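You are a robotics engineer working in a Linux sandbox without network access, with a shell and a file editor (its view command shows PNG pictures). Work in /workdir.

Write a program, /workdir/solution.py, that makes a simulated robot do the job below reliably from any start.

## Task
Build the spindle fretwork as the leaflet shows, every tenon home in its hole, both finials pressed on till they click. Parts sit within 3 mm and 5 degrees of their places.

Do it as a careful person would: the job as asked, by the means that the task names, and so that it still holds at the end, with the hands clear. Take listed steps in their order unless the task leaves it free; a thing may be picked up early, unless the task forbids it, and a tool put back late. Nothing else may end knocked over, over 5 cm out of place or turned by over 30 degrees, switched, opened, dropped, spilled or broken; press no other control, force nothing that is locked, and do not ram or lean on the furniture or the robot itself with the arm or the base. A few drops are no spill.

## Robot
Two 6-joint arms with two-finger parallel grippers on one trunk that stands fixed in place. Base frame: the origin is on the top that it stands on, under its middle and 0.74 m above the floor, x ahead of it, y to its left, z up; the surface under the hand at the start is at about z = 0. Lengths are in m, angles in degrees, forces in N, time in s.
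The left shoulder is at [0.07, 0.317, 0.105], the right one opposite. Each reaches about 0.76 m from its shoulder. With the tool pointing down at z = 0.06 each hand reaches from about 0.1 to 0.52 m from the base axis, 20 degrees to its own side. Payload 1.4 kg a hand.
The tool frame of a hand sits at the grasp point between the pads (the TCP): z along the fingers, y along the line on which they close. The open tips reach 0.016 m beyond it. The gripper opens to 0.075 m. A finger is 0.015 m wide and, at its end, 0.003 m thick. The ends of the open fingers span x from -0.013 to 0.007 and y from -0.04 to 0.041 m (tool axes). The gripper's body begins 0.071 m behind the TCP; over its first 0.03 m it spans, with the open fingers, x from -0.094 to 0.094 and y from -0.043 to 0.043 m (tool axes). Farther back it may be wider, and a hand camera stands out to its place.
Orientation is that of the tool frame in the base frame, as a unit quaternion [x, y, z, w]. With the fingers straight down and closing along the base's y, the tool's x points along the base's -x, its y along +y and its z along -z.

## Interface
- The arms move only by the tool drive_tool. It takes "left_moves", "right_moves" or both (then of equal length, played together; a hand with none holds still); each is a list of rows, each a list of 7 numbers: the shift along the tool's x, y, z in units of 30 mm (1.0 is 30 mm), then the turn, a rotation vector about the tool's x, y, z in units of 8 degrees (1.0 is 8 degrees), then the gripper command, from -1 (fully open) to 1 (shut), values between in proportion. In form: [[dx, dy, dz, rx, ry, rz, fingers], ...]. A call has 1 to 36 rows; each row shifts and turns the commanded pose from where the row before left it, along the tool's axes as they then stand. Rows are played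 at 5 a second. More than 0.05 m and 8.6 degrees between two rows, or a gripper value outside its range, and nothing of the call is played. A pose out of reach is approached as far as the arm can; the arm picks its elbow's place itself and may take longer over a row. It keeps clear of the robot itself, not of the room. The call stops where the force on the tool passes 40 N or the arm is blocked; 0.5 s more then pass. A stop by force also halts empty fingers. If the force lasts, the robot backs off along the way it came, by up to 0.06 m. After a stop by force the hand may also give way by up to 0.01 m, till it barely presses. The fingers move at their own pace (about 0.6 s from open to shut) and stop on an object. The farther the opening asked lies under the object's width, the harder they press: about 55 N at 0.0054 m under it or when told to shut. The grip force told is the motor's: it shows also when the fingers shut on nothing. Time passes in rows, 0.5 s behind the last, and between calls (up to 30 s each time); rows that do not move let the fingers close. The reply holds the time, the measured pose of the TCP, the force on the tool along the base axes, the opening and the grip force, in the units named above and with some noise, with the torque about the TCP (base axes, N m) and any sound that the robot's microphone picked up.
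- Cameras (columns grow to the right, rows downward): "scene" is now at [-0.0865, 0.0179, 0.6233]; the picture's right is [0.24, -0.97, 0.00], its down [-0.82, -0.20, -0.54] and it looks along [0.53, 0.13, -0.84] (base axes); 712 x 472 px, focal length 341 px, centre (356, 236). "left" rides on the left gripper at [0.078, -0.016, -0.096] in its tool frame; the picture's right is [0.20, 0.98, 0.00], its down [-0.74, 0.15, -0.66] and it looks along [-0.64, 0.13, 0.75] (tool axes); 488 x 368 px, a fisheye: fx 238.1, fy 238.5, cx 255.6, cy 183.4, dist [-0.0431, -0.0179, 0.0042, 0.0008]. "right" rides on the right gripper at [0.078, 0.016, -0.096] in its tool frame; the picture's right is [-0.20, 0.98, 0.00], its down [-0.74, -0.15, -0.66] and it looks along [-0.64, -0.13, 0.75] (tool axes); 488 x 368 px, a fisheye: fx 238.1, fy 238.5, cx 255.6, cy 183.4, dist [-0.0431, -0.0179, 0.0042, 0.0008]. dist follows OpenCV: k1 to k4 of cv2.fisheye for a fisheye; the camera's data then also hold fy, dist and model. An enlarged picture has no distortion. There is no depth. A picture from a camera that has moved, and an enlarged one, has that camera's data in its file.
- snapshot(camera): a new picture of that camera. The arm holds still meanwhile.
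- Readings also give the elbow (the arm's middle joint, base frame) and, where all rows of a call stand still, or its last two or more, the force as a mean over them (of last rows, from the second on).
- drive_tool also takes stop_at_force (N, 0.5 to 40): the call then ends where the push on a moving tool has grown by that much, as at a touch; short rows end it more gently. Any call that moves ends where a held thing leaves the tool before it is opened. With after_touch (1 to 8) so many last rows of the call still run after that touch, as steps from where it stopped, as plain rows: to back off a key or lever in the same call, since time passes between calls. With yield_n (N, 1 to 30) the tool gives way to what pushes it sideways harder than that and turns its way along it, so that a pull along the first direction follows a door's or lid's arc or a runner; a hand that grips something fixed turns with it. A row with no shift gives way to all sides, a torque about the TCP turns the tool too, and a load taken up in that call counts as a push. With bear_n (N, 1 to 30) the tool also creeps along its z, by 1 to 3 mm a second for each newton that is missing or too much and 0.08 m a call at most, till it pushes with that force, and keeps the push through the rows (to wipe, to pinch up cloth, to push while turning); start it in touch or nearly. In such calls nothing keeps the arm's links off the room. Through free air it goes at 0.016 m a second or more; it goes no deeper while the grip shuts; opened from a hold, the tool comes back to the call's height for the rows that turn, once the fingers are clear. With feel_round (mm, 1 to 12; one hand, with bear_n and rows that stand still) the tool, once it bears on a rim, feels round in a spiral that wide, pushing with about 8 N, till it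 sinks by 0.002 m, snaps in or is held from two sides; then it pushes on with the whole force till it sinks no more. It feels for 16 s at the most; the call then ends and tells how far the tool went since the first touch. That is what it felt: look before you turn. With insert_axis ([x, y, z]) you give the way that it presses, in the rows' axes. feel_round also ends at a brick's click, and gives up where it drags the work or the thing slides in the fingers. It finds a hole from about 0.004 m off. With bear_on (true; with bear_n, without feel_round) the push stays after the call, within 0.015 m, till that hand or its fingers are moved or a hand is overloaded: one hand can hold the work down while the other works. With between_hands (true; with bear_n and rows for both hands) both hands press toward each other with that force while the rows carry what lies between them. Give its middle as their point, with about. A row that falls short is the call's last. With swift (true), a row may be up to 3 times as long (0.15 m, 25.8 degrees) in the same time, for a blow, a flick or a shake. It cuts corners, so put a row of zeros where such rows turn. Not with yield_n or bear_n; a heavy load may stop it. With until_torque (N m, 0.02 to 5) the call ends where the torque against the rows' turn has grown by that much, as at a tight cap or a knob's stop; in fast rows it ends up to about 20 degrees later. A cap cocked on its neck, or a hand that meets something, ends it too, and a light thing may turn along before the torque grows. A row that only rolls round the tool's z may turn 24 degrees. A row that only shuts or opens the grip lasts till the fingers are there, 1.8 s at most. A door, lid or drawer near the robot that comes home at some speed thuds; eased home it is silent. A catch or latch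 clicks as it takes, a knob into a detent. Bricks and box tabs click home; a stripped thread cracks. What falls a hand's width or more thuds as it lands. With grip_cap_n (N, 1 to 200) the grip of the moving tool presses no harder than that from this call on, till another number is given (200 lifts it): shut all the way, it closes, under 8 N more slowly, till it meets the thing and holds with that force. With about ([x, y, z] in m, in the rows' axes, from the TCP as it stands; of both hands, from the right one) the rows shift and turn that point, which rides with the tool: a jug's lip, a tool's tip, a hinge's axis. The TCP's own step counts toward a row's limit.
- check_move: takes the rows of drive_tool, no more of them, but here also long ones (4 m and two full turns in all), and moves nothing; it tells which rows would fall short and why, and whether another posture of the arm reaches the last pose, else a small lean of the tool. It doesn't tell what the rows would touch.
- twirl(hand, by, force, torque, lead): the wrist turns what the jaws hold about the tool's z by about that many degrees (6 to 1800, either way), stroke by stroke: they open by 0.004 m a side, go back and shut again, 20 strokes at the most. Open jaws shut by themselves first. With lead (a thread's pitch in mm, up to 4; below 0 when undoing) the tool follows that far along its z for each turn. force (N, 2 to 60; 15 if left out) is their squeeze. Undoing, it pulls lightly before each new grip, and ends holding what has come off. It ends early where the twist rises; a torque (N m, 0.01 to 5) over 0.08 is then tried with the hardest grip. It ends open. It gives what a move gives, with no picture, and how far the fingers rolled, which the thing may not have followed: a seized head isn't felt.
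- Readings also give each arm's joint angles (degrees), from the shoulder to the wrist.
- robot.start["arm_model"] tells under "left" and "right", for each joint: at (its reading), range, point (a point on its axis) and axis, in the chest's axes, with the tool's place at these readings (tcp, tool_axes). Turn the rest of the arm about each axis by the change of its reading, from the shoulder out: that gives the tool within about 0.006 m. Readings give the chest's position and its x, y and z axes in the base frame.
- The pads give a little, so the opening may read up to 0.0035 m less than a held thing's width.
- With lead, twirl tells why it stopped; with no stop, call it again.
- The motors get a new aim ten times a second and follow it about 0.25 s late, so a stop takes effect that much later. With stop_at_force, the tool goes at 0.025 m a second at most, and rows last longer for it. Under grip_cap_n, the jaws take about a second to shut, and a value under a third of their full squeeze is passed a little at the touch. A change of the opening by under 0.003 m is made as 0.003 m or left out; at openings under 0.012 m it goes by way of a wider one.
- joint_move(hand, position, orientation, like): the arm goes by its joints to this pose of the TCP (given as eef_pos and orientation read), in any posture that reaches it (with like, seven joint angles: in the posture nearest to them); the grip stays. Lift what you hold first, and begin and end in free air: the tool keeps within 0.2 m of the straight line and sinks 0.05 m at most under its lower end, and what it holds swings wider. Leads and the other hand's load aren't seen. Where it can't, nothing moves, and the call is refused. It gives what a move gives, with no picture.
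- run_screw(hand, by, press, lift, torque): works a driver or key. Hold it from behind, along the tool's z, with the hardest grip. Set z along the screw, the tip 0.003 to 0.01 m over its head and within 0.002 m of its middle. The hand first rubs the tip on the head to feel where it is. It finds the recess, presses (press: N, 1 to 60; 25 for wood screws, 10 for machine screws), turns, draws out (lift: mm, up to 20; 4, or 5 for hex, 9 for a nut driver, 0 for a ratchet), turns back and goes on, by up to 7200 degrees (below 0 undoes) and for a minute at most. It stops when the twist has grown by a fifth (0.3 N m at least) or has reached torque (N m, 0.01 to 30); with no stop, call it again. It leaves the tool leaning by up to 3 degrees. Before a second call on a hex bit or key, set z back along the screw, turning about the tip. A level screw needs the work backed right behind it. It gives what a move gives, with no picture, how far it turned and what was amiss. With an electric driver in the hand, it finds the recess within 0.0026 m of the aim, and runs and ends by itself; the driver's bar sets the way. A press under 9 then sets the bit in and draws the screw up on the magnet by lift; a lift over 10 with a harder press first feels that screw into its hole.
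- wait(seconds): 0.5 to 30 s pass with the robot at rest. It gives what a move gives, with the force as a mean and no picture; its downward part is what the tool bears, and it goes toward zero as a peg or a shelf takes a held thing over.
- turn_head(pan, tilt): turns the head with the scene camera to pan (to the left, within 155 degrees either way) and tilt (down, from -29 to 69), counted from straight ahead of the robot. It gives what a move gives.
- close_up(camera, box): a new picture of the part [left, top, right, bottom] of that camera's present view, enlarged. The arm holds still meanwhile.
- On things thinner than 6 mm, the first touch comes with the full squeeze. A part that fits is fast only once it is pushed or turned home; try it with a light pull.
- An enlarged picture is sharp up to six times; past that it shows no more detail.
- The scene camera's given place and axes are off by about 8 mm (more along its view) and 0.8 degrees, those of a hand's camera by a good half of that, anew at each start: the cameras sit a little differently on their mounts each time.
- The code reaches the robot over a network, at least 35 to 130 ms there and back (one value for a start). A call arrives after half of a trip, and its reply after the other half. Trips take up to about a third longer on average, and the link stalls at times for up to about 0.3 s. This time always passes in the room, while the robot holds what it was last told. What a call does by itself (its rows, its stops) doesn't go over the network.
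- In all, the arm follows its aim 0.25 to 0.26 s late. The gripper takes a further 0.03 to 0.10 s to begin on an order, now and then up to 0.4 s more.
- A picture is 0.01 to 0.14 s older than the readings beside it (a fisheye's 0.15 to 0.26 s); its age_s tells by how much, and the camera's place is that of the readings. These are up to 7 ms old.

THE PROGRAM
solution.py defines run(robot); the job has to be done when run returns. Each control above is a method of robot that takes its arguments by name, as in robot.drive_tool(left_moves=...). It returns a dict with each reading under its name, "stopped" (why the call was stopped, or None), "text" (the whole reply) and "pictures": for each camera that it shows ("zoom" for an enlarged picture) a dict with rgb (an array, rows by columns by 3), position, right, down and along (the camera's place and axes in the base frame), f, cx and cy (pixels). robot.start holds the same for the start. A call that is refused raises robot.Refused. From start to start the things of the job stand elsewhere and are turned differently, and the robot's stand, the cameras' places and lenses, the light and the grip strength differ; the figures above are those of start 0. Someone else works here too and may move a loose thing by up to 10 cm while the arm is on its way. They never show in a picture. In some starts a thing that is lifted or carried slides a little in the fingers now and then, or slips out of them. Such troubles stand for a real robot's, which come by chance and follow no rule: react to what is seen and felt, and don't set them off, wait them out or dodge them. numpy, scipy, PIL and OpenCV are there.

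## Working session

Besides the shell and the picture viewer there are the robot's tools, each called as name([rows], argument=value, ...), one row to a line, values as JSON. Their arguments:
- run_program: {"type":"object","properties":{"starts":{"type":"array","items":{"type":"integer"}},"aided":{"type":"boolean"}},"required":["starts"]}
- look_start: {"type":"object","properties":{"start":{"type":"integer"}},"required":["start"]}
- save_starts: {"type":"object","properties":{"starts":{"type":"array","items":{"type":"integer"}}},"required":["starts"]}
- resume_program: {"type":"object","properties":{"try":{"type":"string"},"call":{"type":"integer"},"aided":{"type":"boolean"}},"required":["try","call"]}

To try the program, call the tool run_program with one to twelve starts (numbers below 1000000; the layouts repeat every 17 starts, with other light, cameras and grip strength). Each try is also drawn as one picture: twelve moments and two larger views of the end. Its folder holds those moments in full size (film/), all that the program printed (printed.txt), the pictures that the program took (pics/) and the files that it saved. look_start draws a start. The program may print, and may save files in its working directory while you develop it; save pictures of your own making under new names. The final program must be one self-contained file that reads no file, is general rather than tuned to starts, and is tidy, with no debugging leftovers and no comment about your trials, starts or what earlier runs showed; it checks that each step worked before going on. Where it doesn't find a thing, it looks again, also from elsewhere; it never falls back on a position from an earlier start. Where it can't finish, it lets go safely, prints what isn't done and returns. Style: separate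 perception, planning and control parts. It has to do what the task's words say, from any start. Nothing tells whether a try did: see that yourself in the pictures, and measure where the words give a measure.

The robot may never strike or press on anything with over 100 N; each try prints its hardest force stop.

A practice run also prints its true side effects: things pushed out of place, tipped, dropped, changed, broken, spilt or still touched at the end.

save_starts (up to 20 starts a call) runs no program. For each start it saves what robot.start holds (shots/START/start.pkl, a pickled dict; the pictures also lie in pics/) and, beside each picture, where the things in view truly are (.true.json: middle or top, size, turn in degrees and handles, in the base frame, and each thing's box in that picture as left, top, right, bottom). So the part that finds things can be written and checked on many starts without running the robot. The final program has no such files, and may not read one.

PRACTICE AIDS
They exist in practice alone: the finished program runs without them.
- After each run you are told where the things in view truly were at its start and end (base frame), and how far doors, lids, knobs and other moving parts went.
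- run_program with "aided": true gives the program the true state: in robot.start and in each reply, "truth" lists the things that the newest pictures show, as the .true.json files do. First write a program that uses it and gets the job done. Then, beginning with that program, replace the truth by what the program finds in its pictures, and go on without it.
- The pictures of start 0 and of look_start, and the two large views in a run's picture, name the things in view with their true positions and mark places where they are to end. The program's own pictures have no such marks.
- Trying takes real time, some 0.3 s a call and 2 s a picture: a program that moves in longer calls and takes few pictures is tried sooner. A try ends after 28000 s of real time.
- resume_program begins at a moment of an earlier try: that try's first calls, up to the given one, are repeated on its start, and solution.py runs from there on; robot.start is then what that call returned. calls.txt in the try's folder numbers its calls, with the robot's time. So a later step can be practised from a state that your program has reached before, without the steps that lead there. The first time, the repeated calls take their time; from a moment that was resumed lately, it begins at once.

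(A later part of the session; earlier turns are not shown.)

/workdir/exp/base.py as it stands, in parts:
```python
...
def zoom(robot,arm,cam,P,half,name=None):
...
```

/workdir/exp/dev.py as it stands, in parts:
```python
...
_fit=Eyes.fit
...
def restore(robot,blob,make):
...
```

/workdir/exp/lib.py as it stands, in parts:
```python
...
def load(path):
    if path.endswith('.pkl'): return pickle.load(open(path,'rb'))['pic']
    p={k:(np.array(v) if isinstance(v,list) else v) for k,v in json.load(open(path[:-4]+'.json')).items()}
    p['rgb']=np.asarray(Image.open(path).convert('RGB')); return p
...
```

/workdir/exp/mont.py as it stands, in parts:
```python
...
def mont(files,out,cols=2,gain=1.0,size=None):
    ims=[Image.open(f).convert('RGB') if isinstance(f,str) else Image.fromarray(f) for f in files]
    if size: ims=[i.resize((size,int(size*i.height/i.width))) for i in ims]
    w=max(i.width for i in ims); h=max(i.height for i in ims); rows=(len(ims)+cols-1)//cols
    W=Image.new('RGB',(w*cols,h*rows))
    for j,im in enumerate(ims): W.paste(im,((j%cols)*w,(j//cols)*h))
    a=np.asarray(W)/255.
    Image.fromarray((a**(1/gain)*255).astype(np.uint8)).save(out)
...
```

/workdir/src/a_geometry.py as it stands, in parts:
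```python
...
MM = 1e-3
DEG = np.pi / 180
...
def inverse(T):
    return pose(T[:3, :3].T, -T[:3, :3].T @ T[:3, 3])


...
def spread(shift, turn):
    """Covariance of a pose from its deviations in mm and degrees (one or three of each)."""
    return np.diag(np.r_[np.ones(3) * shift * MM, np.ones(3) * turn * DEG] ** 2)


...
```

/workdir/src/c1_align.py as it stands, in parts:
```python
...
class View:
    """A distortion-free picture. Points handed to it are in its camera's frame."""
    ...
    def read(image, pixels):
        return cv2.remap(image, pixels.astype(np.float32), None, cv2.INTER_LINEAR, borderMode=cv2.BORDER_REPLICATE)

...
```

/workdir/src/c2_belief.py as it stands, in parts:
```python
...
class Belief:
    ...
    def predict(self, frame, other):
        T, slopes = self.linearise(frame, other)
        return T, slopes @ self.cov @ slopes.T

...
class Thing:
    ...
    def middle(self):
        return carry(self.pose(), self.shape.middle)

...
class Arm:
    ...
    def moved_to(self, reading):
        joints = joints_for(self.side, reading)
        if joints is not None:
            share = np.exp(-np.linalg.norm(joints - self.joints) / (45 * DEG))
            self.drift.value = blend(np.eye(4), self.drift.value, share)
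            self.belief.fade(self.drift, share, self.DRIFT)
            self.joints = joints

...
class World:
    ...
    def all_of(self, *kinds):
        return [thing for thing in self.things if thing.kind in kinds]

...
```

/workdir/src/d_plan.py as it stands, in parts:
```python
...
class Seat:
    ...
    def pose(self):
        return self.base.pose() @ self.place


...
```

```bash
cd /workdir; cat src/d_plan.py src/e_control.py src/f_job.py
```

```text
# ======================================================================================
# Planning
# ======================================================================================

class Trouble(Exception):
    """A step did not go as planned; it may be tried anew."""


TRAVEL_CLEARANCE = 22 * MM
BACK_OFF = 45 * MM
HOVER = 7 * MM


class Obstacles:
    """What one arm, with a given finger gap and whatever it holds, has to keep clear of."""

    def __init__(self, world, arm, gap, loaded=True, ignore=()):
        self.arm, self.gap, self.clutter = arm, gap, world.clutter
        held = [thing for thing in world.things if thing.rides_on(arm)]
        self.load = np.zeros((0, 4))
        for thing in held if loaded else ():
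            balls = thing.shape.spheres()
            self.load = np.r_[self.load, np.c_[carry(relative(arm, thing), balls[:, :3]), balls[:, 3]]]
        self.solids = [(thing.shape, thing.pose()) for thing in world.things if thing not in held and thing not in ignore]
        self.solids += [(POLE, np.eye(4))] + [(other.body(), np.eye(4)) for other in world.arms.values() if other is not arm]

    def add(self, shape, T):
        self.solids.append((shape, T))
        return self

    def clearance(self, joints, table_factor=1.0):
        """The least distance to anything for each posture, up to 40 mm."""
        centres, radii = self.arm.balls_at(joints, self.gap, self.load)
        trunk = len(LINK_BALLS[0]) + len(LINK_BALLS[1])
        hand = trunk + len(LINK_BALLS[2]) + len(LINK_BALLS[3])
        own = np.linalg.norm(centres[:, hand::3, None] - centres[:, None, :trunk], axis=3) - radii[hand::3, None] - radii[:trunk]
        centres, radii = centres[:, len(LINK_BALLS[0]) + 2:], radii[len(LINK_BALLS[0]) + 2:]
        points, radii = centres.reshape(-1, 3), np.tile(radii, len(centres))
        room = np.minimum(table_factor * (points[:, 2] - radii), 40 * MM)
        if self.clutter is not None:
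            room = np.minimum(room, self.clutter.distance(points) - radii)
        for shape, T in self.solids:
            near = ((points - carry(T, shape.middle)) ** 2).sum(1) < (shape.reach + radii + 40 * MM) ** 2
            if near.any():
                room[near] = np.minimum(room[near], shape.distance(carry(inverse(T), points[near])) - radii[near])
        return np.minimum(room.reshape(len(centres), -1).min(1), own.min((1, 2)) + 5 * MM)


def joint_travel(change):
    """Roughly how far (m) the hand moves with a change of posture."""
    return np.linalg.norm(change * [0.45, 0.45, 0.4, 0.35, 0.3, 0.2], axis=-1)


def between(a, b, step):
    return np.linspace(a, b, 2 + int(joint_travel(b - a) / step))


def find_route(obstacles, start, goal):
    """Postures from start to goal between which the arm can move freely: two random trees that grow together."""
    ends, side = np.array([start, goal]), obstacles.arm.side
    tight, least_room = obstacles.clearance(ends), min(joint_room(side, ends).min() - 0.01, 0)

    def free(a, b):
        path = between(a, b, 10 * MM)
        away = joint_travel(path[:, None] - ends)
        needed = np.minimum((tight - 1.5 * MM + 0.15 * np.maximum(away - 0.02, 0)).min(1), TRAVEL_CLEARANCE)
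        return (joint_room(side, path) >= least_room).all() and (obstacles.clearance(path) >= needed).all()

    def nearest(tree, posture):
        return tree[joint_travel(np.array([branch[-1] for branch in tree]) - posture).argmin()]

    if free(start, goal):
        return [start, goal]
    rng, trees = np.random.default_rng(0), ([[start]], [[goal]])
    for attempt in range(1200):
        grown, other = trees[attempt % 2], trees[1 - attempt % 2]
        sample = start + rng.random() * (goal - start) + rng.normal((0, -12, -15, 0, 0, 0), (20, 20, 25, 25, 20, 25)) * DEG
        branch = nearest(grown, sample)
        tip = branch[-1] + (sample - branch[-1]) * min(1, rng.uniform(0.03, 0.2) / joint_travel(sample - branch[-1]))
        if free(branch[-1], tip):
            grown.append(branch + [tip])
            if free(tip, nearest(other, tip)[-1]):
                route = grown[-1] + nearest(other, tip)[::-1]
                return shorten(route[::-1] if attempt % 2 else route, free)
    raise Trouble("no free way for the %s arm" % side)


def shorten(route, free):
    route = [route[0]] + [posture for a, b in zip(route, route[1:]) for posture in between(a, b, 0.06)[1:]]
    short, at = [route[0]], 0
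    while at < len(route) - 1:
        at = next((k for k in range(len(route) - 1, at + 1, -1) if free(route[at], route[k])), at + 1)
        short.append(route[at])
    return short


class Grip:
    """A way to hold a part: a point of it (mm) lies between the pads, depth beyond the TCP; the tilt counts from its z."""

    def __init__(self, point, depth, tilt_deg, width, merit):
        self.tool = pose(rot_y(np.pi - tilt_deg * DEG), np.array(point) * MM) @ pose(p=-depth * MM * UP)
        self.width, self.merit = width * MM, merit
        self.opening = self.width + 16 * MM


def grips_for(kind):
    """A little tilt keeps the soft wrist right above the part; much tilt is for parts that lie on their side."""
    if kind == "top rail":
        return [Grip((along, 0, 9), 9.5, tilt, 40, -abs(along) / 40 - abs(tilt) / 60)
                for along in range(-125, 126, 25) for tilt in (-32, -20, 10, 20, 32)]
    if kind == "finial":
        return [Grip((0, 0, 7), 6.5, tilt, 24, -abs(tilt - 70) / 25) for tilt in (55, 60, 65, 70, 80, 90)]
    if kind == "ball":
        return [Grip((0, 0, 0), 5.5, tilt, 28, -abs(tilt - 22) / 15) for tilt in (12, 16, 20, 25, 30, 36, 55, 65, 75, 90)]
    height, width = {"post": (112, 28), "spindle": (119, 14)}.get(kind, (114, 10))
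    return [Grip((0, 0, height), 0, tilt, width, -abs(tilt - 14) / 12) for tilt in (12, 16, 20, 25, 30, 38)]


def twins(kind):
    """The turns that leave a part looking the same."""
    turns = [pose(rot_z(a * DEG)) for a in range(0, 360, 180 if kind == "top rail" else 10)]
    return turns + [turn @ pose(rot_x(np.pi)) for turn in turns] if kind == "ball" else turns


def backed_off(tool, distance=BACK_OFF):
    return shifted(tool, -distance * tool[:3, 2])


def best_station(obstacles, ways):
    """Of several ways (lists of tool poses), the one with most room: (merit, its number), or None."""
    arm, numbers, postures = obstacles.arm, [], []
    for number, way in enumerate(ways):
        joints = list(itertools.takewhile(lambda found: found is not None, map(arm.joints_at, way)))
        if len(joints) == len(way):
            numbers.append(number)
            postures.append(joints)
    if not numbers:
        return None
    postures = np.array(postures)
    room = joint_room(arm.side, postures).min(1)
    usable = room > 1 * DEG
    if not usable.any():
        return None
    numbers, postures, room = np.array(numbers)[usable], postures[usable], room[usable]
    clearance = obstacles.clearance(postures.reshape(-1, 6), 4.0).reshape(len(postures), -1).min(1)
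    merit = (-6 * np.exp(-clearance / (4 * MM)) - 2 * np.exp(-room / (3 * DEG))
             - (postures[:, 0, 4] / (45 * DEG)) ** 2 - 0.4 * (postures[:, 0, 5] / (90 * DEG)) ** 2)
    merit[clearance < 1.5 * MM] = -np.inf
    return (merit.max(), numbers[merit.argmax()]) if np.isfinite(merit.max()) else None


class Seat:
    """Where a part belongs: a place on its base, entered straight from above over the length of the stroke."""

    def __init__(self, name, kind, base, place, stroke, slack=0.0):
        self.name, self.kind, self.base, self.place = name, kind, base, place
        self.stroke, self.slack = stroke * MM, slack * MM
        self.stages = (self.stroke - 6 * MM, self.slack)

    @property
    def unknowns(self):
        return self.base.unknowns

    def pose(self):
        return self.base.pose() @ self.place


class Transfer:
    """How one arm takes a part to a seat: the grip and the tool's pose at both ends."""

    def __init__(self, arm, grip, take, leave, merit):
        self.arm, self.grip, self.take, self.leave, self.merit = arm, grip, take, leave, merit


def plan_leaving(world, arm, part, tools, gap, seat):
    """The best of some poses of the tool in the part's frame for seating the part: (merit, tool pose), or None."""
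    released = shifted(seat.pose(), seat.slack * UP)
    tools = [released @ tool for tool in tools]
    obstacles = Obstacles(world, arm, gap, loaded=False, ignore=[part]).add(part.shape, released)
    ways = [[tool, backed_off(tool, BACK_OFF / 2), backed_off(tool)] for tool in tools]
    hovers = [arm.joints_at(shifted(tool, (seat.stroke - seat.slack + HOVER) * UP)) for tool in tools]
    usable = [k for k, joints in enumerate(hovers) if joints is not None and joint_room(arm.side, joints) > 2 * DEG]
    best = best_station(obstacles, [ways[k] for k in usable])
    return best and (best[0], tools[usable[best[1]]])


def plan_transfer(world, arm, part, start, seat):
    """The best way for this arm to bring a part from the pose start to its seat, or None."""
    plans, turns = [], twins(part.kind)
    for grip in grips_for(part.kind):
        tools = [turn @ grip.tool for turn in turns]
        takes = [tool for tool in start @ np.array(tools) if tool[2, 2] < 0.1]
        obstacles = Obstacles(world, arm, grip.opening, ignore=[part]).add(part.shape, start)
        take = best_station(obstacles, [[tool, backed_off(tool, BACK_OFF / 2), backed_off(tool)] for tool in takes])
        leave = take and plan_leaving(world, arm, part, tools, grip.opening, seat)
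        if leave:
            plans.append(Transfer(arm, grip, takes[take[1]], leave[1], grip.merit + take[0] + leave[0]))
    return max(plans, key=lambda plan: plan.merit, default=None)


def plan_viewpoint(world, arm, target, swing_deg, tilt_deg, distance, lowest=0.25):
    """A posture, as near to the wish as can be, in which the hand's camera sees the target ahead of the fingers."""
    eye, outward = world.cameras[arm.side].mount.value[:3, 3], target - arm_foot(arm.side)
    obstacles, choices = Obstacles(world, arm, arm.gap), []
    for swing, tilt, away, aside in itertools.product(range(-60, 61, 15), range(15, 66, 10), np.arange(0.2, 0.6, 0.05), (0, 18)):
        R = rot_z(np.arctan2(outward[1], outward[0]) + swing * DEG) @ rot_y(np.pi - tilt * DEG)
        tool = pose(R, target - R @ (eye + away * rot_y(-(aside + 4) * DEG)[:, 2]))
        joints = arm.joints_at(tool) if tool[2, 3] >= lowest else None
        if joints is not None and joint_room(arm.side, joints) > 3 * DEG:
            wish = np.array([(swing - swing_deg) / 20, (tilt - tilt_deg) / 20, (away - distance) / 0.08, 1 - aside / 18])
            choices.append((wish @ wish, joints))
    for _, joints in sorted(choices, key=lambda choice: choice[0]):
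        if obstacles.clearance(joints)[0] > 35 * MM:
            return joints
    return None


# ======================================================================================
# Control
# ======================================================================================

ROW_SHIFT, ROW_TURN, MOST_ROWS = 30 * MM, 8 * DEG, 36
PARKED = np.array([115, 5, 80, 85, 0, 0]) * DEG


def stride(a, b):
    """The size of a move between two poses, with turns counted at a hand's length."""
    change = pose_log(inverse(a) @ b)
    return max(np.linalg.norm(change[:3]), 0.25 * np.linalg.norm(change[3:]))


class Hand:
    """Moves one arm and its fingers. Poses handed to it are true poses of the tool in the table's frame."""

    def __init__(self, robot, world, side):
        self.robot, self.world, self.side = robot, world, side
        self.arm, self.camera = world.arms[side], world.cameras[side]
        self.fingers, self.reply = -1.0, robot.start

    def play(self, readings, rest=1, **options):
        """Drives from the present reading through further ones, a row each, and rests for some rows."""
        poses = [self.arm.reading()] + list(readings)
        changes = [pose_log(inverse(a) @ b) for a, b in zip(poses, poses[1:])] + [np.zeros(6)] * rest
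        rows = [[*map(float, change / np.repeat([ROW_SHIFT, ROW_TURN], 3)), self.fingers] for change in changes]
        for first in range(0, len(rows), MOST_ROWS):
            try:
                self.reply = self.robot.drive_tool(**{self.side + "_moves": rows[first:first + MOST_ROWS]}, **options)
            except self.robot.Refused as refusal:
                raise Trouble("a move was refused: %s" % refusal) from refusal
            for arm in self.world.arms.values():
                arm.moved_to(arm.read_tool(self.reply))
                arm.gap = self.reply[arm.side + "_finger_gap"]
            if self.reply["stopped"]:
                raise Trouble("the %s arm was stopped: %s" % (self.side, self.reply["stopped"]))

    def set_fingers(self, gap):
        order = float(np.clip(1 - 2 * gap / WIDEST_GAP, -1, 1))
        if order != self.fingers:
            self.fingers = order
            self.play([], rest=3)

    def reading_at(self, T):
        joints = self.arm.joints_at(T)
        if joints is None or joint_room(self.side, joints) < -1.5 * DEG:
            raise Trouble("the %s arm cannot reach that pose" % self.side)
        return tool_pose(self.side, joints)

    def glide(self, T, step=8 * MM, rest=1):
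        """Goes straight to a pose nearby."""
        start, end = self.arm.reading(), self.reading_at(T)
        count = 1 + int(stride(start, end) / step)
        self.play([blend(start, end, k / count) for k in range(1, count + 1)], rest)

    def miss(self, T, point):
        """How far a point that rides on the tool is from where pose T would have it."""
        return carry(self.arm.pose(), point) - carry(T, point)

    def settle(self, T, tolerance=0.7 * MM, points=((0, 0, 0),), step=8 * MM):
        """Glides to a pose and makes up for what the soft joints fall short of."""
        for _ in range(4):
            self.glide(T, step)
            if np.linalg.norm(self.miss(T, points), axis=1).max() < tolerance:
                break

    def follow(self, route, obstacles):
        """Goes along a route of postures, slowly at its corners and where it is tight."""
        legs = [between(a, b, 3 * MM) for a, b in zip(route, route[1:])]
        path = np.concatenate([legs[0][:1]] + [leg[1:] for leg in legs])
        poses = tool_pose(self.side, path)
        way = np.r_[0, np.cumsum([stride(a, b) for a, b in zip(poses, poses[1:])])]
        corners = way[np.r_[0, np.cumsum([len(leg) - 1 for leg in legs])]]
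        pace = np.clip(obstacles.clearance(path), 8 * MM, 32 * MM)
        pace = np.minimum(pace, np.sqrt((5 * MM) ** 2 + 14 * MM * np.abs(way[:, None] - corners).min(1)))
        times = np.r_[0, np.cumsum(np.diff(way) / pace[1:])]
        ticks = np.linspace(0, times[-1], 2 + int(times[-1]))[1:]
        self.play(tool_pose(self.side, np.array([np.interp(ticks, times, joint) for joint in path.T]).T))

    def travel_to(self, joints):
        if joint_travel(joints - self.arm.joints) > 5 * MM:
            obstacles = Obstacles(self.world, self.arm, self.arm.gap)
            self.follow(find_route(obstacles, self.arm.joints, joints), obstacles)

    def travel(self, T):
        self.travel_to(joints_for(self.side, self.reading_at(T)))

    def park(self):
        joints = PARKED * [SIDES[self.side], 1, 1, 1, 1, 1]
        if joint_travel(joints - self.arm.joints) > 50 * MM:
            self.travel_to(joints)

    def rise(self):
        """From the starting pose straight up, leaning the tool as the wrist needs it, to above all parts."""
        start, wrist = self.arm.reading(), heading(self.arm.joints[0] + np.pi / 2)
        heights = np.linspace(start[2, 3], 0.27, 12)[1:]
        self.play([pose(rot_exp(-wrist * np.interp(z, (0.14, 0.27), (0, 30 * DEG))) @ start[:3, :3], [*start[:2, 3], z])
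                   for z in heights])


# ======================================================================================
# The job
# ======================================================================================

ROD_HOLES = ((1, "post"), (7, "post"), (3, "spindle"), (5, "spindle"), (2, "low dowel"), (6, "low dowel"), (4, "high dowel"))
COLLARS = {"low dowel": 30, "high dowel": 72}
IN_HOLE = spread((0.2, 0.2, 0.1), (0.2, 0.2, 0.01))


def on_table(thing, shift, turn):
    """The covariance of a thing that may have been slid (mm) and turned (degrees) on the table."""
    R = thing.pose()[:3, :3]
    return respread(spread((shift, shift, 0), (0, 0, turn)), pose(R, -R @ thing.shape.middle))


def in_fingers(thing, shift, turn):
    """The covariance of a held thing that may have slid (mm) and swivelled (degrees) between the pads."""
    return respread(spread((shift, 0.05 * shift, shift), (0.1 * turn, turn, 0.1 * turn)), thing.place.value)


class Handling:
    """Takes parts up and seats them, watching them all the way."""

    def __init__(self, robot):
        self.world = World(robot.start)
        self.belief, self.eyes = self.world.belief, Eyes(robot, self.world)
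        self.hands = {side: Hand(robot, self.world, side) for side in SIDES}
        self.scene = self.world.cameras["scene"]

    def wide_view(self, hand):
        return self.eyes.shoot_box(hand.camera, hand.camera.size * (0.22, 0), hand.camera.size * (0.82, 0.66))

    def learn_arm(self, hand):
        """Finds the errors of an arm and its camera by looking at the rails and racks from several sides."""
        bars = self.world.all_of("bottom rail") + self.world.all_of("top rail") + self.world.all_of("rack")
        wishes = [(0, 0, 35, 0.4), (0, 35, 45, 0.3), (2, 35, 45, 0.3), (1, -30, 30, 0.3), (3, -30, 45, 0.3), (0, -35, 55, 0.3)]
        for number, swing, tilt, distance in wishes:
            target = bars[number].middle()
            joints = plan_viewpoint(self.world, hand.arm, target, swing, tilt, distance)
            if joints is not None:
                hand.travel_to(joints)
                view = self.wide_view(hand)
                for bar in sorted(bars, key=lambda bar: np.linalg.norm(bar.middle() - target)):
                    self.eyes.observe(view, hand.camera, bar)

    def sight_loose(self, hand, part):
        """Checks on a part that is about to be taken."""
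        base = part if part.parent is TABLE else part.parent
        things = {base: [on_table(base, 2, 2), on_table(base, 8, 6)]}
        things.setdefault(part, [spread(1, 2)])
        if not self.eyes.look(hand.camera, outline_points(part), things, 15 * MM)[part]:
            raise Trouble("the %s is not where it was" % part.kind)

    def pick(self, hand, part, plan):
        held = inverse(part.pose()) @ plan.take
        hand.set_fingers(plan.grip.opening)
        hand.travel(backed_off(plan.take))
        self.sight_loose(hand, part)
        hand.glide(backed_off(part.pose() @ held, 18 * MM))
        self.sight_loose(hand, part)
        hand.settle(part.pose() @ held, 1 * MM, step=5 * MM)
        hand.set_fingers(0)
        if not -4.5 * MM < hand.arm.gap - plan.grip.width < 1.5 * MM:
            raise Trouble("the fingers missed the %s" % part.kind)
        base = part.parent
        self.belief.set_down(part, hand.arm, inverse(held), np.zeros((6, 6)))
        self.belief.loosen(part.place, respread(spread((1.5, 0.4, 1.5), (0.7, 2, 0.7)), part.place.value))
        hand.glide(shifted(hand.arm.pose(), 30 * MM * UP), 5 * MM)
        if base is not TABLE:
            self.belief.loosen(base.place, on_table(base, 1, 0.5))
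        self.sight_held(hand, part)

    def sight_held(self, hand, part, others=None, also=None):
        things = {part: [in_fingers(part, 3, 3), in_fingers(part, 10, 8)], **(others or {})}
        points = outline_points(part) if also is None else np.r_[outline_points(part), also]
        seen = self.eyes.look(hand.camera, points, things, 15 * MM)
        if not seen[part]:
            raise Trouble("the %s is not in the fingers as it should be" % part.kind)

    def tool_for(self, hand, part, seat, height, like):
        """The tool's pose, turned as little as can be from like, that has the held part at a height above its seat."""
        held, goal = relative(hand.arm, part), seat.pose() @ pose(p=height * UP)
        R = like[:3, :3] @ held[:3, :3]
        R = rot_onto(R[:, 2], goal[:3, 2]) @ R
        if isinstance(part.shape, Bar):
            R = rot_onto(R[:, 0], goal[:3, 0] * np.sign(R[:, 0] @ goal[:3, 0])) @ R
        return pose(R, goal[:3, 3]) @ inverse(held)

    def sight_seat(self, hand, part, seat):
        """Looks at the held part together with what it goes into."""
        rail = self.world.all_of("bottom rail")[0]
        others = {rail: [on_table(rail, 3, 2)]}
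        near = [thing for thing in self.world.things if thing.rides_on(rail) and thing.kind != "ball"]
        near.sort(key=lambda thing: np.linalg.norm(thing.middle() - part.middle()))
        others.update({thing: [] for thing in near[:3]})
        self.belief.loosen(part.place, in_fingers(part, 0.3, 0.3))
        self.sight_held(hand, part, others, None if seat.base is rail else outline_points(seat.base, 0.09))
        if part.kind == "top rail":
            self.eyes.look(self.scene, np.r_[outline_points(part), outline_points(rail)], {part: [], **others, **{thing: [] for thing in near}})

    def line_up(self, hand, part, seat, like):
        """Brings the leading points of the held part right above where they go in."""
        leads = part.shape.holes[[0, -1]] * [1, 1, 0] if isinstance(part.shape, Bar) else np.array([[0, 0, part.shape.low]])
        for attempt in range(6):
            self.sight_seat(hand, part, seat)
            aim, points = self.tool_for(hand, part, seat, seat.stroke + 4 * MM, like), carry(part.place.value, leads)
            miss = hand.miss(aim, points)
            print("  miss", miss / MM, "sd", np.sqrt(np.diag(respread(self.belief.predict(seat, part)[1], pose(p=leads[0]))))[:3] / MM)
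            if attempt and np.linalg.norm(miss[:, :2], axis=1).max() < 0.9 * MM:
                break
            hand.settle(aim, 0.6 * MM, points)
        return leads

    def put(self, hand, part, seat, plan, release=True):
        aim = lambda height: self.tool_for(hand, part, seat, height, plan.leave)
        hand.travel(aim(seat.stroke + HOVER))
        leads = self.line_up(hand, part, seat, plan.leave)
        for height in seat.stages:
            hand.glide(aim(height), 3 * MM)
            print("  down", height, hand.miss(aim(height), carry(part.place.value, leads)) / MM, hand.reply[hand.side + "_ft_force"])
        self.sight_seat(hand, part, seat)
        print("  seated", pose_log(relative(seat, part))[:3] / MM)
        if not release:
            return
        hand.set_fingers(plan.grip.opening)
        R = rot_z(np.pi) if relative(seat, part)[0, 0] < 0 else np.eye(3)
        self.belief.set_down(part, seat.base, seat.place @ pose(R), IN_HOLE)
        rail = self.world.all_of("bottom rail")[0]
        self.belief.loosen(rail.place, on_table(rail, 1, 0.5))
        hand.glide(backed_off(hand.arm.pose()))
        print("  after", self.eyes.look(hand.camera, outline_points(part), {rail: [on_table(rail, 3, 2)], part: [spread(1, 2), spread((1, 1, 6), 3)]}, 20 * MM).values())
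        print("  lean", pose_log(inverse(pose(R)) @ relative(seat, part)) / np.repeat([MM, DEG], 3))
```

```bash
cd /workdir; cat exp/mk.sh exp/dev.py exp/common.py exp/e11.py exp/truthworld.py exp/t2.py exp/lib.py exp/mont.py
```

```text
#!/bin/sh
# mk.sh eN : src + dev wrapper + experiment -> solution.py
cd /workdir; cat src/[a-z]*.py exp/dev.py > solution.py; for f in "$@"; do cat exp/$f.py >> solution.py; done; python3 -m py_compile solution.py


# ---- dev wrapper ----
import pickle, time, base64, zlib
np.set_printoptions(precision=2,suppress=True,linewidth=170)
NAMES={'wide bottom rail':'bottom rail','narrow top rail':'top rail','drilled offcut':'rack','dark end post':'post','turned spindle':'spindle','low collar dowel':'low dowel','high collar dowel':'high dowel','drilled ball':'ball','acorn finial':'finial'}
class Spy:
    calls=0; truth=None; pics=0; cur=None
    def __init__(s,robot): s._r=robot; s.start=robot.start; s.Refused=robot.Refused; Spy.truth=robot.start.get('truth')
    def __getattr__(s,n):
        f=getattr(s._r,n)
        def g(**k):
            r=f(**k); Spy.calls+=1
            if r.get('truth'): Spy.truth=r['truth']
            extra=[l for l in r['text'].split('\n') if l.strip() and not l.startswith(('left_','right_','chest','head','left j','right j','clock'))]
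            if n=='drive_tool' and (r['stopped'] or any(w in r['text'].lower() for w in ('sound','click','thud','hear'))): print('   !! call',Spy.calls,extra)
            return r
        return g
def _flush():
    if Spy.cur is not None:
        n,img,txt,_=Spy.cur
        for i,t in enumerate(txt): cv2.putText(img,t,(3,12+13*i),0,0.42,(255,255,255),1,cv2.LINE_AA)
        cv2.imwrite('ov%04d.jpg'%n,img[...,::-1],[1,88]); Spy.cur=None
_shoot=Eyes.shoot_box
def shoot_box(self,camera,low,high):
    _flush(); v=_shoot(self,camera,low,high); Spy.pics+=1; open('boxes.txt','a').write('%s %s\n'%(camera.name,' '.join(map(str,[*low,*high,v.focal,*v.centre]))))
    Spy.cur=(Spy.calls,((np.clip(v.rgb,0,255)/255.)**0.75*255).astype(np.uint8).copy(),['#%d %s f%d'%(Spy.calls,camera.name,v.focal)],v); return v
Eyes.shoot_box=shoot_box
_fit=Eyes.fit
def fit(self,view,camera,thing,leeway=None):
    f=_fit(self,view,camera,thing,leeway)
    if f.edges>=25:
        d=pose_log(inverse(relative(camera,thing))@f.T); ok=f.quality>GOOD_FIT and f.surprise<25
        t='%s%s q%.2f n%d s%.0f d%.1f/%.1f'%(thing.kind,'' if leeway is None else '+',f.quality,f.edges,f.surprise,np.linalg.norm(d[:3]+np.cross(d[3:],thing.shape.middle))/MM,np.linalg.norm(d[3:])/DEG)
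        print('    #%d %s %s%s'%(Spy.calls,camera.name[0],t,'' if ok else ' NO'))
        if Spy.cur and Spy.cur[3] is view:
            Spy.cur[2].append(t); tr=Trace(view,thing.shape,f.T,self.world.screens(camera,thing))
            for q in tr.pixels: cv2.circle(Spy.cur[1],tuple(np.round(q*16).astype(int)),11,(0,255,0) if ok else (255,0,0),-1,cv2.LINE_AA,4)
    return f
Eyes.fit=fit
def truth_init(w,truth):
    th=[]
    for t in {(t['name'],tuple(t['centre'])):t for t in truth if t['name'] in NAMES}.values():
        kind=NAMES[t['name']]; R=rot_z(t['yaw']*DEG)
        if kind=='finial': R=R@rot_y(90*DEG)
        th.append((kind,pose(R,np.array(t['centre'])-R@SHAPES[kind].middle)))
    for sel in (lambda y:y>0.2,lambda y:y<0.2):
        rods=sorted([(kd,T) for kd,T in th if kd in RODS and sel(T[1,3])],key=lambda o:o[1][0,3])
        d=unit(rods[-1][1][:3,3]-rods[0][1][:3,3]); R=rot_z(np.arctan2(d[1],d[0]))
        rack=w.add('rack',TABLE,pose(R,(rods[0][1][:3,3]+0.099*d)*[1,1,0]),spread((2,2,.05),(.02,.02,1)))
        for j,(kd,T) in enumerate(rods): w.add(kd,rack,pose(p=SHAPES['rack'].holes[j]),IN_HOLE)
    for kd,T in th:
        if kd not in RODS:
            if kd!='finial': T[2,3]=-getattr(SHAPES[kd],'low',0)
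            t=w.add(kd,TABLE,T,spread(.05,.02 if 'rail' in kd else 0.5)); w.belief.loosen(t.place,on_table(t,2,1 if 'rail' in kd else 30 if kd=='finial' else 0))
def show_truth(*kinds):
    print('   truth',[(NAMES[t['name']],t['centre'],t['tilt'],t['yaw']) for t in Spy.truth or [] if NAMES.get(t['name']) in kinds])
def show_cal(w,side):
    a=w.arms[side]; c=w.cameras[side]; sd=np.sqrt(np.diag(w.belief.cov))
    print('   cal',side,'off',a.offsets.value/DEG,sd[a.offsets.rows]/DEG,'mount',pose_log(inverse(c.told)@c.mount.value)/np.repeat([MM,DEG],3),sd[c.mount.rows][:3]/MM)
def checkpoint(name,obj):
    for c in obj['world'].cameras.values(): c.lens={k:v for k,v in c.lens.items() if k!='rgb'}
    state={'cov':obj['world'].belief.cov}
    w=obj['world']; ref=lambda p:('t',w.things.index(p)) if isinstance(p,Thing) else ('a',p.side) if isinstance(p,Arm) else None
    state.update(values=[u.value for u in w.belief.unknowns],things=[(t.kind,ref(t.parent),w.belief.unknowns.index(t.place)) for t in w.things],
        arms={s:(a.joints,a.gap,obj['hands'][s].fingers) for s,a in w.arms.items()},cams={n:(c.lens,c.told,c.balance) for n,c in w.cameras.items()},clutter=None)
    pickle.dump(state,open('cp_%s_%d.pkl'%(name,Spy.calls),'wb')); print('CHECKPOINT',name,Spy.calls)
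def restore(robot,blob,make):
    st=pickle.loads(zlib.decompress(base64.b64decode(blob)))
    robot.start=dict(robot.start); robot.start['pictures']={n:dict(c[0],rgb=np.zeros((472,712,3) if n=='scene' else (368,488,3))) for n,c in st['cams'].items()}
    H=make(robot); w=H.world
    while len(w.belief.unknowns)<len(st['values']): w.belief.add(np.eye(4),np.eye(6))
    for u,v in zip(w.belief.unknowns,st['values']): u.value=v
    w.belief.cov=st['cov']
    for kind,ref,k in st['things']:
        t=Thing.__new__(Thing); t.kind,t.shape,t.place=kind,SHAPES[kind],w.belief.unknowns[k]; w.things.append(t)
    for t,(kind,ref,k) in zip(w.things,st['things']): t.parent=TABLE if ref is None else w.things[ref[1]] if ref[0]=='t' else w.arms[ref[1]]
    for s,(j,g,f) in st['arms'].items(): w.arms[s].joints,w.arms[s].gap,H.hands[s].fingers=j,g,f
    for n,(l,t,b) in st['cams'].items(): w.cameras[n].told,w.cameras[n].balance=t,b
    return H
def save(H,name):
    H.hands['left'].play([],1); checkpoint(name,{'world':H.world,'hands':H.hands})
def tilt_of(g): return round(180-np.degrees(np.arctan2(g.tool[0,2],g.tool[2,2]))%360)
def refresh(H,kind):
    w=H.world; H.robot=H.eyes.robot; H.robot.snapshot(camera='scene')
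    for t in [t for t in w.all_of(kind) if t.parent is TABLE]: w.forget(t)
    for t in Spy.truth:
        if NAMES.get(t['name'])==kind and t['centre'][2]<0.02:
            R=rot_z(t['yaw']*DEG)@rot_y(90*DEG if kind=='finial' else 0); T=pose(R,np.array(t['centre'])-R@SHAPES[kind].middle)
            th=w.add(kind,TABLE,T,spread(.05,.02 if 'rail' in kind else 0.5)); w.belief.loosen(th.place,on_table(th,2,1 if 'rail' in kind else 3 if kind=='finial' else 0))
def do(H,seat,sides=('left',),release=True):
    w=H.world; rail=w.all_of('bottom rail')[0]
    for attempt in range(2):
        plans=[(plan_transfer(w,w.arms[s],p,p.pose(),seat),p) for p in w.all_of(seat.kind) if not p.rides_on(rail) for s in sides]
        plan,part=max([p for p in plans if p[0]],key=lambda p:p[0].merit); L=H.hands[plan.arm.side]
        print('PART',seat.name,seat.kind,'tilt',tilt_of(plan.grip),plan.grip.tool[:3,3]/MM,'call',Spy.calls)
        try: H.pick(L,part,plan); break
        except Trouble as t:
            print('TROUBLE',t); L.set_fingers(plan.grip.opening); L.glide(backed_off(L.arm.pose())); refresh(H,seat.kind)
    print('  gap',L.arm.gap,'inhand',pose_log(inverse(part.place.value)@inverse(plan.grip.tool))[:3]/MM)
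    H.put(L,part,seat,plan,release); show_truth(seat.kind,'bottom rail'); return part,plan
def rod_at(w,hole):
    rail=w.all_of('bottom rail')[0]
    return next(t for t in w.things if t.parent is rail and np.linalg.norm(t.place.value[:3,3]-rail.shape.holes[hole-1])<0.01)
def run(robot):
    robot=Spy(robot); H=Handling(robot); w=H.world; truth_init(w,Spy.truth); t0=time.process_time()
    lf=w.add('rack',TABLE,np.eye(4),spread(.01,.01)); w.things.pop()
    try:
        for h in H.hands.values(): h.rise()
        for h in H.hands.values(): h.park()
        for b in w.all_of('bottom rail','top rail','rack'): H.eyes.look(H.scene,outline_points(b),{b:[]},30*MM)
        L=H.hands['left']; H.learn_arm(L); show_cal(w,'left')
        rail=w.all_of('bottom rail')[0]
        for hole,kind in ROD_HOLES: do(H,Seat('hole %d'%hole,kind,rail,pose(p=rail.shape.holes[hole-1]),19))
        save(H,'rods')
        for hole in (2,4,6):
            rod=rod_at(w,hole); c=COLLARS[rod.kind]
            do(H,Seat('ball %d'%hole,'ball',rod,pose(p=(c+12.6)*MM*UP),143-c,max(0,94-c-12.6)))
        save(H,'balls')
        seat=Seat('top','top rail',rail,pose(p=.154*UP),30); seat.stages=(.024,.016,.007,0)
        do(H,seat)
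        save(H,'top'); L.park(); robot.snapshot(camera='scene'); show_truth('top rail')
        show_cal(w,'left')
    except Trouble as t: print('TROUBLE',t)
    _flush(); print('cpu',time.process_time()-t0,'pics',Spy.pics,'calls',Spy.calls)
from lib import *
NAMES={'wide bottom rail':'bottom rail','narrow top rail':'top rail','drilled offcut':'rack','dark end post':'post','turned spindle':'spindle','low collar dowel':'low dowel','high collar dowel':'high dowel','drilled ball':'ball','acorn finial':'finial'}
def truth_things(k):
    seen={}
    for c in ('scene','left','right'):
        for t in json.load(open(f'/workdir/shots/{k}/pics/000_{c}.true.json'))['things']:
            if t['name'] in NAMES: seen[(t['name'],tuple(t['centre']))]=t
    return list(seen.values())
def true_pose(t):
    kind=NAMES[t['name']]; S=SHAPES[kind]; R=rot_z(t['yaw']*DEG)
    if kind=='finial': R=R@rot_y(90*DEG)
    return kind,pose(R,np.array(t['centre'])-R@S.middle)
def make_world(k):
    start=pickle.load(open(f'/workdir/shots/{k}/start.pkl','rb')); w=World(start); th=[true_pose(t) for t in truth_things(k)]
    for s,a in w.arms.items(): a.joints=PARKED*[SIDES[s],1,1,1,1,1]
    for sel,first in ((lambda y:y>0.2,0),(lambda y:y<0.2,0)):
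        rods=sorted([(kd,T) for kd,T in th if kd in RODS and sel(T[1,3])],key=lambda o:o[1][0,3])
        d=unit(rods[-1][1][:3,3]-rods[0][1][:3,3]); R=rot_z(np.arctan2(d[1],d[0]))
        rack=w.add('rack',TABLE,pose(R,(rods[0][1][:3,3]+0.099*d)*[1,1,0]),spread(1,1))
        for j,(kd,T) in enumerate(rods): w.add(kd,rack,pose(p=SHAPES['rack'].holes[j]),spread(.3,.3))
    for kd,T in th:
        if kd not in RODS: w.add(kd,TABLE,T,spread(1,1))
    return w,start
from truthworld import *
import time
for k in map(int,sys.argv[1:]) if sys.argv[1:] else range(17):
    w,start=make_world(k); rail=w.all_of('bottom rail')[0]; top=w.all_of('top rail')[0]; t0=time.time()
    lf=Bar((10,400,260)); w.things.append(type('X',(),dict(kind='leaf',shape=lf,pose=lambda s:pose(rot_y(12*DEG),[top.pose()[0,3]*0+0.585,0.2,0]),rides_on=lambda s,f:False))())
    done={}; out=[]
    def do(seat):
        best=None
        for part in [p for p in w.all_of(seat.kind) if p not in done.values()]:
            for side,arm in w.arms.items():
                p=plan_transfer(w,arm,part,part.pose(),seat)
                if p and (best is None or p.merit-(side=='right')*2>best[0]): best=(p.merit-(side=='right')*2,p,part)
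        if best is None:
            out.append(seat.name+':NONE'); part=[p for p in w.all_of(seat.kind) if p not in done.values()][0]
        else:
            m,p,part=best; out.append("%s:%s%s%d/%.1f"%(seat.name,p.arm.side[0].upper(),"%d@"%(p.grip.tool[0,3]*1000) if seat.name=="top" else "",round(180-np.degrees(np.arctan2(p.grip.tool[0,2],p.grip.tool[2,2]))%360),p.merit))
        done[seat.name]=part; w.belief.set_down(part,seat.base,seat.place,spread(.1,.1))
    for h,kind in ((1,'post'),(7,'post'),(3,'spindle'),(5,'spindle'),(2,'low dowel'),(6,'low dowel'),(4,'high dowel')):
        do(Seat('h%d'%h,kind,rail,pose(p=rail.shape.holes[h-1]),19))
    for h,c in ((2,30),(4,72),(6,30)): do(Seat('b%d'%h,'ball',done['h%d'%h],pose(p=(c+12.6)*MM*UP),143-c,max(0,96-c-12.6)))
    do(Seat('top','top rail',rail,pose(p=.154*UP),30))
    for h in (1,7): do(Seat('f%d'%h,'finial',done['h%d'%h],pose(p=.148*UP),12))
    print(k,'%.0fs'%(time.time()-t0),' '.join(out),flush=True)
import glob,pickle,json,sys,numpy as np
sys.path.insert(0,'/workdir/exp')
from mont import mont
from PIL import Image
np.set_printoptions(precision=4,suppress=True,linewidth=170)
exec(compile(''.join(open(f).read() for f in sorted(glob.glob('/workdir/src/[a-z]*.py'))),'/workdir/solution.py','exec'),globals())
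def load(path):
    if path.endswith('.pkl'): return pickle.load(open(path,'rb'))['pic']
    p={k:(np.array(v) if isinstance(v,list) else v) for k,v in json.load(open(path[:-4]+'.json')).items()}
    p['rgb']=np.asarray(Image.open(path).convert('RGB')); return p
def canvas(view): return ((np.clip(view.rgb,0,255)/255.)**0.75*255).astype(np.uint8).copy()
def paint(img,view,shape,T,screens=(),col=None):
    t=Trace(view,shape,T,screens)
    for q,k in zip(t.pixels,t.kinds): cv2.circle(img,tuple(np.round(q*16).astype(int)),12,col or [(0,255,0),(0,200,255),(255,255,0)][k],-1,cv2.LINE_AA,4)
    return img
import sys
from PIL import Image
import numpy as np
def mont(files,out,cols=2,gain=1.0,size=None):
    ims=[Image.open(f).convert('RGB') if isinstance(f,str) else Image.fromarray(f) for f in files]
    if size: ims=[i.resize((size,int(size*i.height/i.width))) for i in ims]
    w=max(i.width for i in ims); h=max(i.height for i in ims); rows=(len(ims)+cols-1)//cols
    W=Image.new('RGB',(w*cols,h*rows))
    for j,im in enumerate(ims): W.paste(im,((j%cols)*w,(j//cols)*h))
    a=np.asarray(W)/255.
    Image.fromarray((a**(1/gain)*255).astype(np.uint8)).save(out)
if __name__=='__main__':
    d=sys.argv[1]; mont([f'{d}/{n}.png' for n in sys.argv[4:]],'/workdir/pics/m.png',int(sys.argv[2]),float(sys.argv[3]))
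```

```bash
cd /workdir; grep -n "CHECKPOINT" -A60 runs/009_start0/printed.txt | cut -c1-260; tail -30 runs/009_start0/calls.txt | cut -c1-200; python3 -c "
import sys; sys.path.insert(0,'exp')
from mont import mont
mont(['runs/009_start0/ov0203.jpg','runs/009_start0/ov0207.jpg'],'pics/m.png',2)"
```

```text
238:CHECKPOINT rods 200
239-PART ball 2 ball tilt 25 [-2.32  0.    4.98] call 200
240-    #203 l ball q0.82 n246 s49 d7.5/2.0 NO
241-    #203 l ball+ q0.82 n246 s48 d7.5/2.0 NO
242-    #203 l ball+ q0.82 n246 s48 d7.6/2.0 NO
243-TROUBLE the ball is not where it was
244-PART ball 2 ball tilt 25 [-2.32  0.    4.98] call 205
245-    #207 l ball q0.85 n244 s47 d7.6/1.9 NO
246-    #207 l ball+ q0.85 n244 s46 d7.6/1.9 NO
247-    #207 l ball+ q0.85 n244 s45 d7.7/1.9 NO
248-TROUBLE the ball is not where it was
249-  gap 0.0437 inhand [-328.22  613.27   -7.5 ]
250-    #211 l ball q0.88 n37 s3 d2.7/0.9
251-    #211 l bottom rail q1.00 n32 s0 d0.9/0.1
252-    #211 l post q0.69 n271 s3 d0.7/0.4
253-    #211 l low dowel q0.96 n165 s1 d0.4/0.1
254-  miss [[ 162.78  198.65 -179.62]] sd [0.6  1.44 1.36]
255-TROUBLE the left arm cannot reach that pose
256-cpu 13.721961983 pics 68 calls 211
182 255.8 s drive_tool
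183 255.9 s close_up
184 260.5 s drive_tool
185 260.6 s close_up
186 261.9 s drive_tool
187 262.9 s drive_tool
188 263.9 s drive_tool
189 264.1 s close_up
190 265.3 s drive_tool
191 266.3 s drive_tool
192 267.3 s drive_tool
193 267.4 s close_up
194 269.3 s drive_tool
195 271.1 s drive_tool
196 271.2 s close_up
197 272.8 s drive_tool
198 274.9 s drive_tool
199 275.0 s close_up
200 275.9 s drive_tool
201 277.8 s drive_tool
202 283.8 s drive_tool
203 283.9 s close_up
204 286.2 s drive_tool
205 286.4 s snapshot
206 288.6 s drive_tool
207 288.7 s close_up
208 291.1 s drive_tool
209 291.2 s snapshot
210 295.7 s drive_tool
211 295.8 s close_up
```

View /workdir/pics/m.png

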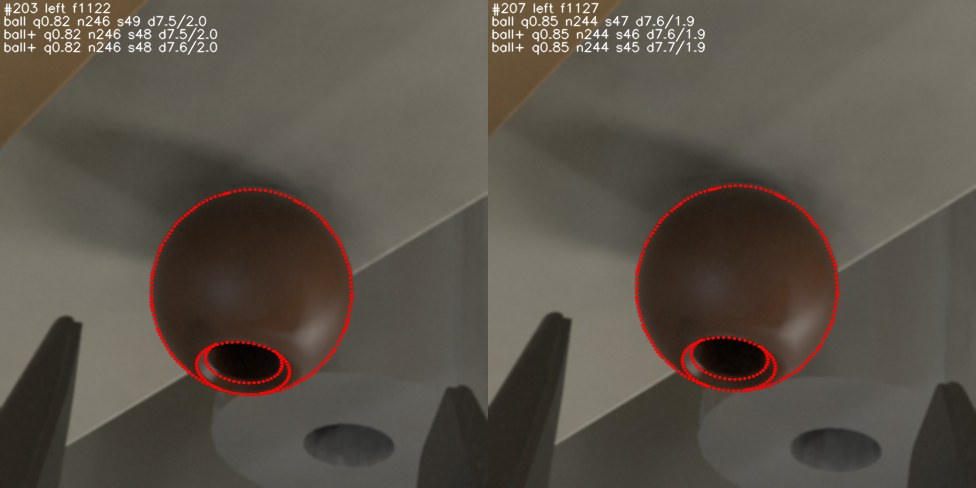

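```bash
cd /workdir; ls runs/009_start0 | head -30; ls runs/009_start0/pics | tail -12; sed -n 1,60p runs/009_start0/printed.txt | cut -c1-220; cat runs/009_start0/pics/*203*.json | head -50
```

```text
boxes.txt
calls.txt
cp_rods_200.pkl
film
film.png
ov0005.jpg
ov0006.jpg
ov0007.jpg
ov0008.jpg
ov0010.jpg
ov0012.jpg
ov0014.jpg
ov0016.jpg
ov0019.jpg
ov0021.jpg
ov0025.jpg
ov0027.jpg
ov0031.jpg
ov0033.jpg
ov0036.jpg
ov0039.jpg
ov0041.jpg
ov0043.jpg
ov0047.jpg
ov0049.jpg
ov0053.jpg
ov0055.jpg
ov0058.jpg
ov0061.jpg
ov0064.jpg
231_zoom.json
231_zoom.png
235_zoom.json
235_zoom.png
237_scene.json
237_scene.png
239_zoom.json
239_zoom.png
241_scene.json
241_scene.png
243_zoom.json
243_zoom.png
    #5 s rack q0.69 n208 s2 d14.9/0.4
    #6 s rack q0.91 n192 s3 d3.0/0.2
    #7 s bottom rail q0.98 n357 s12 d3.6/0.2
    #8 s top rail q0.99 n301 s0 d1.0/0.0
    #10 l rack q0.55 n93 s1 d13.6/2.8 NO
    #10 l bottom rail q0.98 n48 s1 d17.7/3.0
    #10 l top rail q1.00 n49 s3 d0.7/0.3
    #12 l top rail q0.97 n168 s1 d9.0/1.2
    #12 l bottom rail q0.91 n110 s3 d1.1/0.2
    #12 l rack q0.92 n43 s3 d0.5/0.2
    #14 l rack q0.87 n89 s12 d5.5/0.2
    #14 l bottom rail q0.96 n39 s3 d0.8/0.1
    #14 l top rail q0.99 n32 s1 d0.4/0.1
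    #16 l bottom rail q0.92 n176 s4 d1.7/0.3
    #16 l top rail q0.95 n159 s3 d0.7/0.1
    #16 l rack q0.79 n35 s3 d0.5/0.2
    #16 l rack q0.91 n52 s1 d0.2/0.2
   cal left off [-0.05 -0.18 -1.   -0.28 -0.66 -1.7 ] [0.31 0.31 0.73 0.51 0.18 0.4 ] mount [-1.82 -1.63  0.81 -0.04  0.03 -0.01] [1.13 2.04 1.02]
PART hole 1 post tilt 16 [  0.   0. 112.] call 16
    #19 l rack q0.95 n80 s1 d0.6/0.2
    #19 l post q0.86 n254 s4 d1.1/0.2
    #21 l rack q0.95 n76 s6 d1.3/0.3
    #21 l post q0.89 n246 s3 d0.8/0.1
    #25 l post q0.85 n212 s1 d1.0/0.7
  gap 0.0266 inhand [-0.09 -1.06 -0.38]
    #27 l post q0.84 n208 s0 d0.2/0.1
    #27 l bottom rail q0.99 n54 s1 d1.0/0.2
  miss [[0.36 0.49 2.19]] sd [0.24 0.18 0.42]
    #31 l post q0.84 n208 s0 d0.2/0.0
    #31 l bottom rail q0.99 n54 s2 d0.5/0.2
  miss [[ 0.33  0.93 -0.21]] sd [0.22 0.16 0.34]
    #33 l post q0.87 n208 s0 d0.1/0.0
    #33 l bottom rail q0.99 n54 s1 d0.3/0.1
  miss [[ 0.73  0.41 -0.36]] sd [0.21 0.16 0.3 ]
  down 0.013 [[-0.81  0.32  1.15]] [0.1, 0.1, 0.4]
  down 0.0 [[-0.78  0.02  0.23]] [1.2, 0.4, 4.8]
    #36 l post q0.83 n208 s0 d0.1/0.1
    #36 l bottom rail q0.98 n63 s0 d0.4/0.1
  seated [ 0.3  -0.02 -0.22]
    #39 l bottom rail q0.98 n71 s1 d0.9/0.1
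    #39 l post q0.81 n236 s2 d0.7/0.2
  after dict_values([True, True])
  lean [ 0.3  -0.02 -0.03 -0.1   0.03 -0.  ]
   truth [('bottom rail', [0.311, 0.213, 0.012], 0, -89.0), ('post', [0.305, 0.436, 0.097], 0, -91.0), ('post', [0.309, 0.362, 0.095], 0, -100.0)]
PART hole 7 post tilt 16 [  0.   0. 112.] call 39
    #41 l rack q0.92 n124 s1 d0.6/0.2
    #41 l post q0.87 n252 s1 d0.5/0.1
    #43 l rack q0.92 n118 s0 d0.2/0.1
    #43 l post q0.86 n244 s0 d0.2/0.0
    #47 l post q0.87 n208 s1 d0.9/0.4
  gap 0.0266 inhand [ 0.09 -0.65 -0.49]
    #49 l post q0.83 n208 s0 d0.0/0.2
    #49 l bottom rail q0.96 n51 s3 d0.6/0.4
  miss [[-2.64  0.5   1.32]] sd [0.22 0.23 0.44]
    #53 l post q0.83 n208 s0 d0.1/0.1
    #53 l bottom rail q0.97 n52 s6 d1.0/0.2
  miss [[-0.32 -1.04  0.14]] sd [0.2  0.2  0.35]
    #55 l post q0.84 n208 s0 d0.1/0.0
    #55 l bottom rail q0.97 n52 s3 d0.6/0.2
  miss [[-0.06 -0.91  0.23]] sd [0.2  0.18 0.31]cat: 'runs/009_start0/pics/*203*.json': No such file or directory
```

```bash
cd /workdir; ls runs/009_start0/pics | tail -12 | tr '\n' ' '; cat > exp/t4.py <<'E'
from lib import *
exec(open('/workdir/exp/dev.py').read())
class R:
    start=pickle.load(open('/workdir/shots/0/start.pkl','rb'))
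blob=base64.b64encode(zlib.compress(open('/workdir/runs/009_start0/cp_rods_200.pkl','rb').read()))
H=restore(R,blob,Handling); w=H.world
for t in w.all_of('ball'): print(t.middle())
import glob
fs=sorted(glob.glob('/workdir/runs/009_start0/pics/*zoom.png'))[-3:]
for f in fs[:2]:
    v=View(load(f)); cam=w.cameras['left']; cam.parent.moved_to(v.told@inverse(cam.told))
    print(f,cam.parent.joints/DEG, cam.parent.pose()[:3,3])
    b=min(w.all_of('ball'),key=lambda t:np.linalg.norm(t.middle()-cam.parent.pose()[:3,3]))
    E,cov=w.belief.predict(cam,b); print('cam frame',E[:3,3],'sd',np.sqrt(np.diag(cov))/np.repeat([MM,DEG],3))
    ft=_fit(H.eyes,v,cam,b,spread(5,3))
    print('cam',ft.T[:3,3],np.linalg.norm(ft.T[:3,3])/np.linalg.norm(E[:3,3]),'world',(cam.pose()@ft.T)[:3,3],(cam.pose()@ft.T)[:3,2],ft.quality)
E
cd exp; python3 t4.py
```

```text
231_zoom.json 231_zoom.png 235_zoom.json 235_zoom.png 237_scene.json 237_scene.png 239_zoom.json 239_zoom.png 241_scene.json 241_scene.png 243_zoom.json 243_zoom.png [0.47 0.51 0.01]
[ 0.32 -0.17  0.01]
[0.16 0.09 0.01]
/workdir/runs/009_start0/pics/235_zoom.png [26.66 25.6  90.13 40.46 -0.48 -0.57] [0.45 0.5  0.06]
cam frame [ 0.   -0.04  0.16] sd [2.63 2.45 1.11 0.54 0.54 0.57]
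cam [ 0.   -0.03  0.16] 0.9567626076725662 world [0.47 0.51 0.02] [-0.03 -0.03  1.  ] 0.8477377409026735
/workdir/runs/009_start0/pics/239_zoom.png [26.66 26.06 89.15 41.62 -0.47 -0.58] [0.45 0.5  0.06]
cam frame [ 0.   -0.04  0.16] sd [2.63 2.45 1.11 0.54 0.54 0.57]
cam [-0.   -0.03  0.16] 0.9539820760451135 world [0.47 0.51 0.02] [-0.03 -0.03  1.  ] 0.8518701340063282
```

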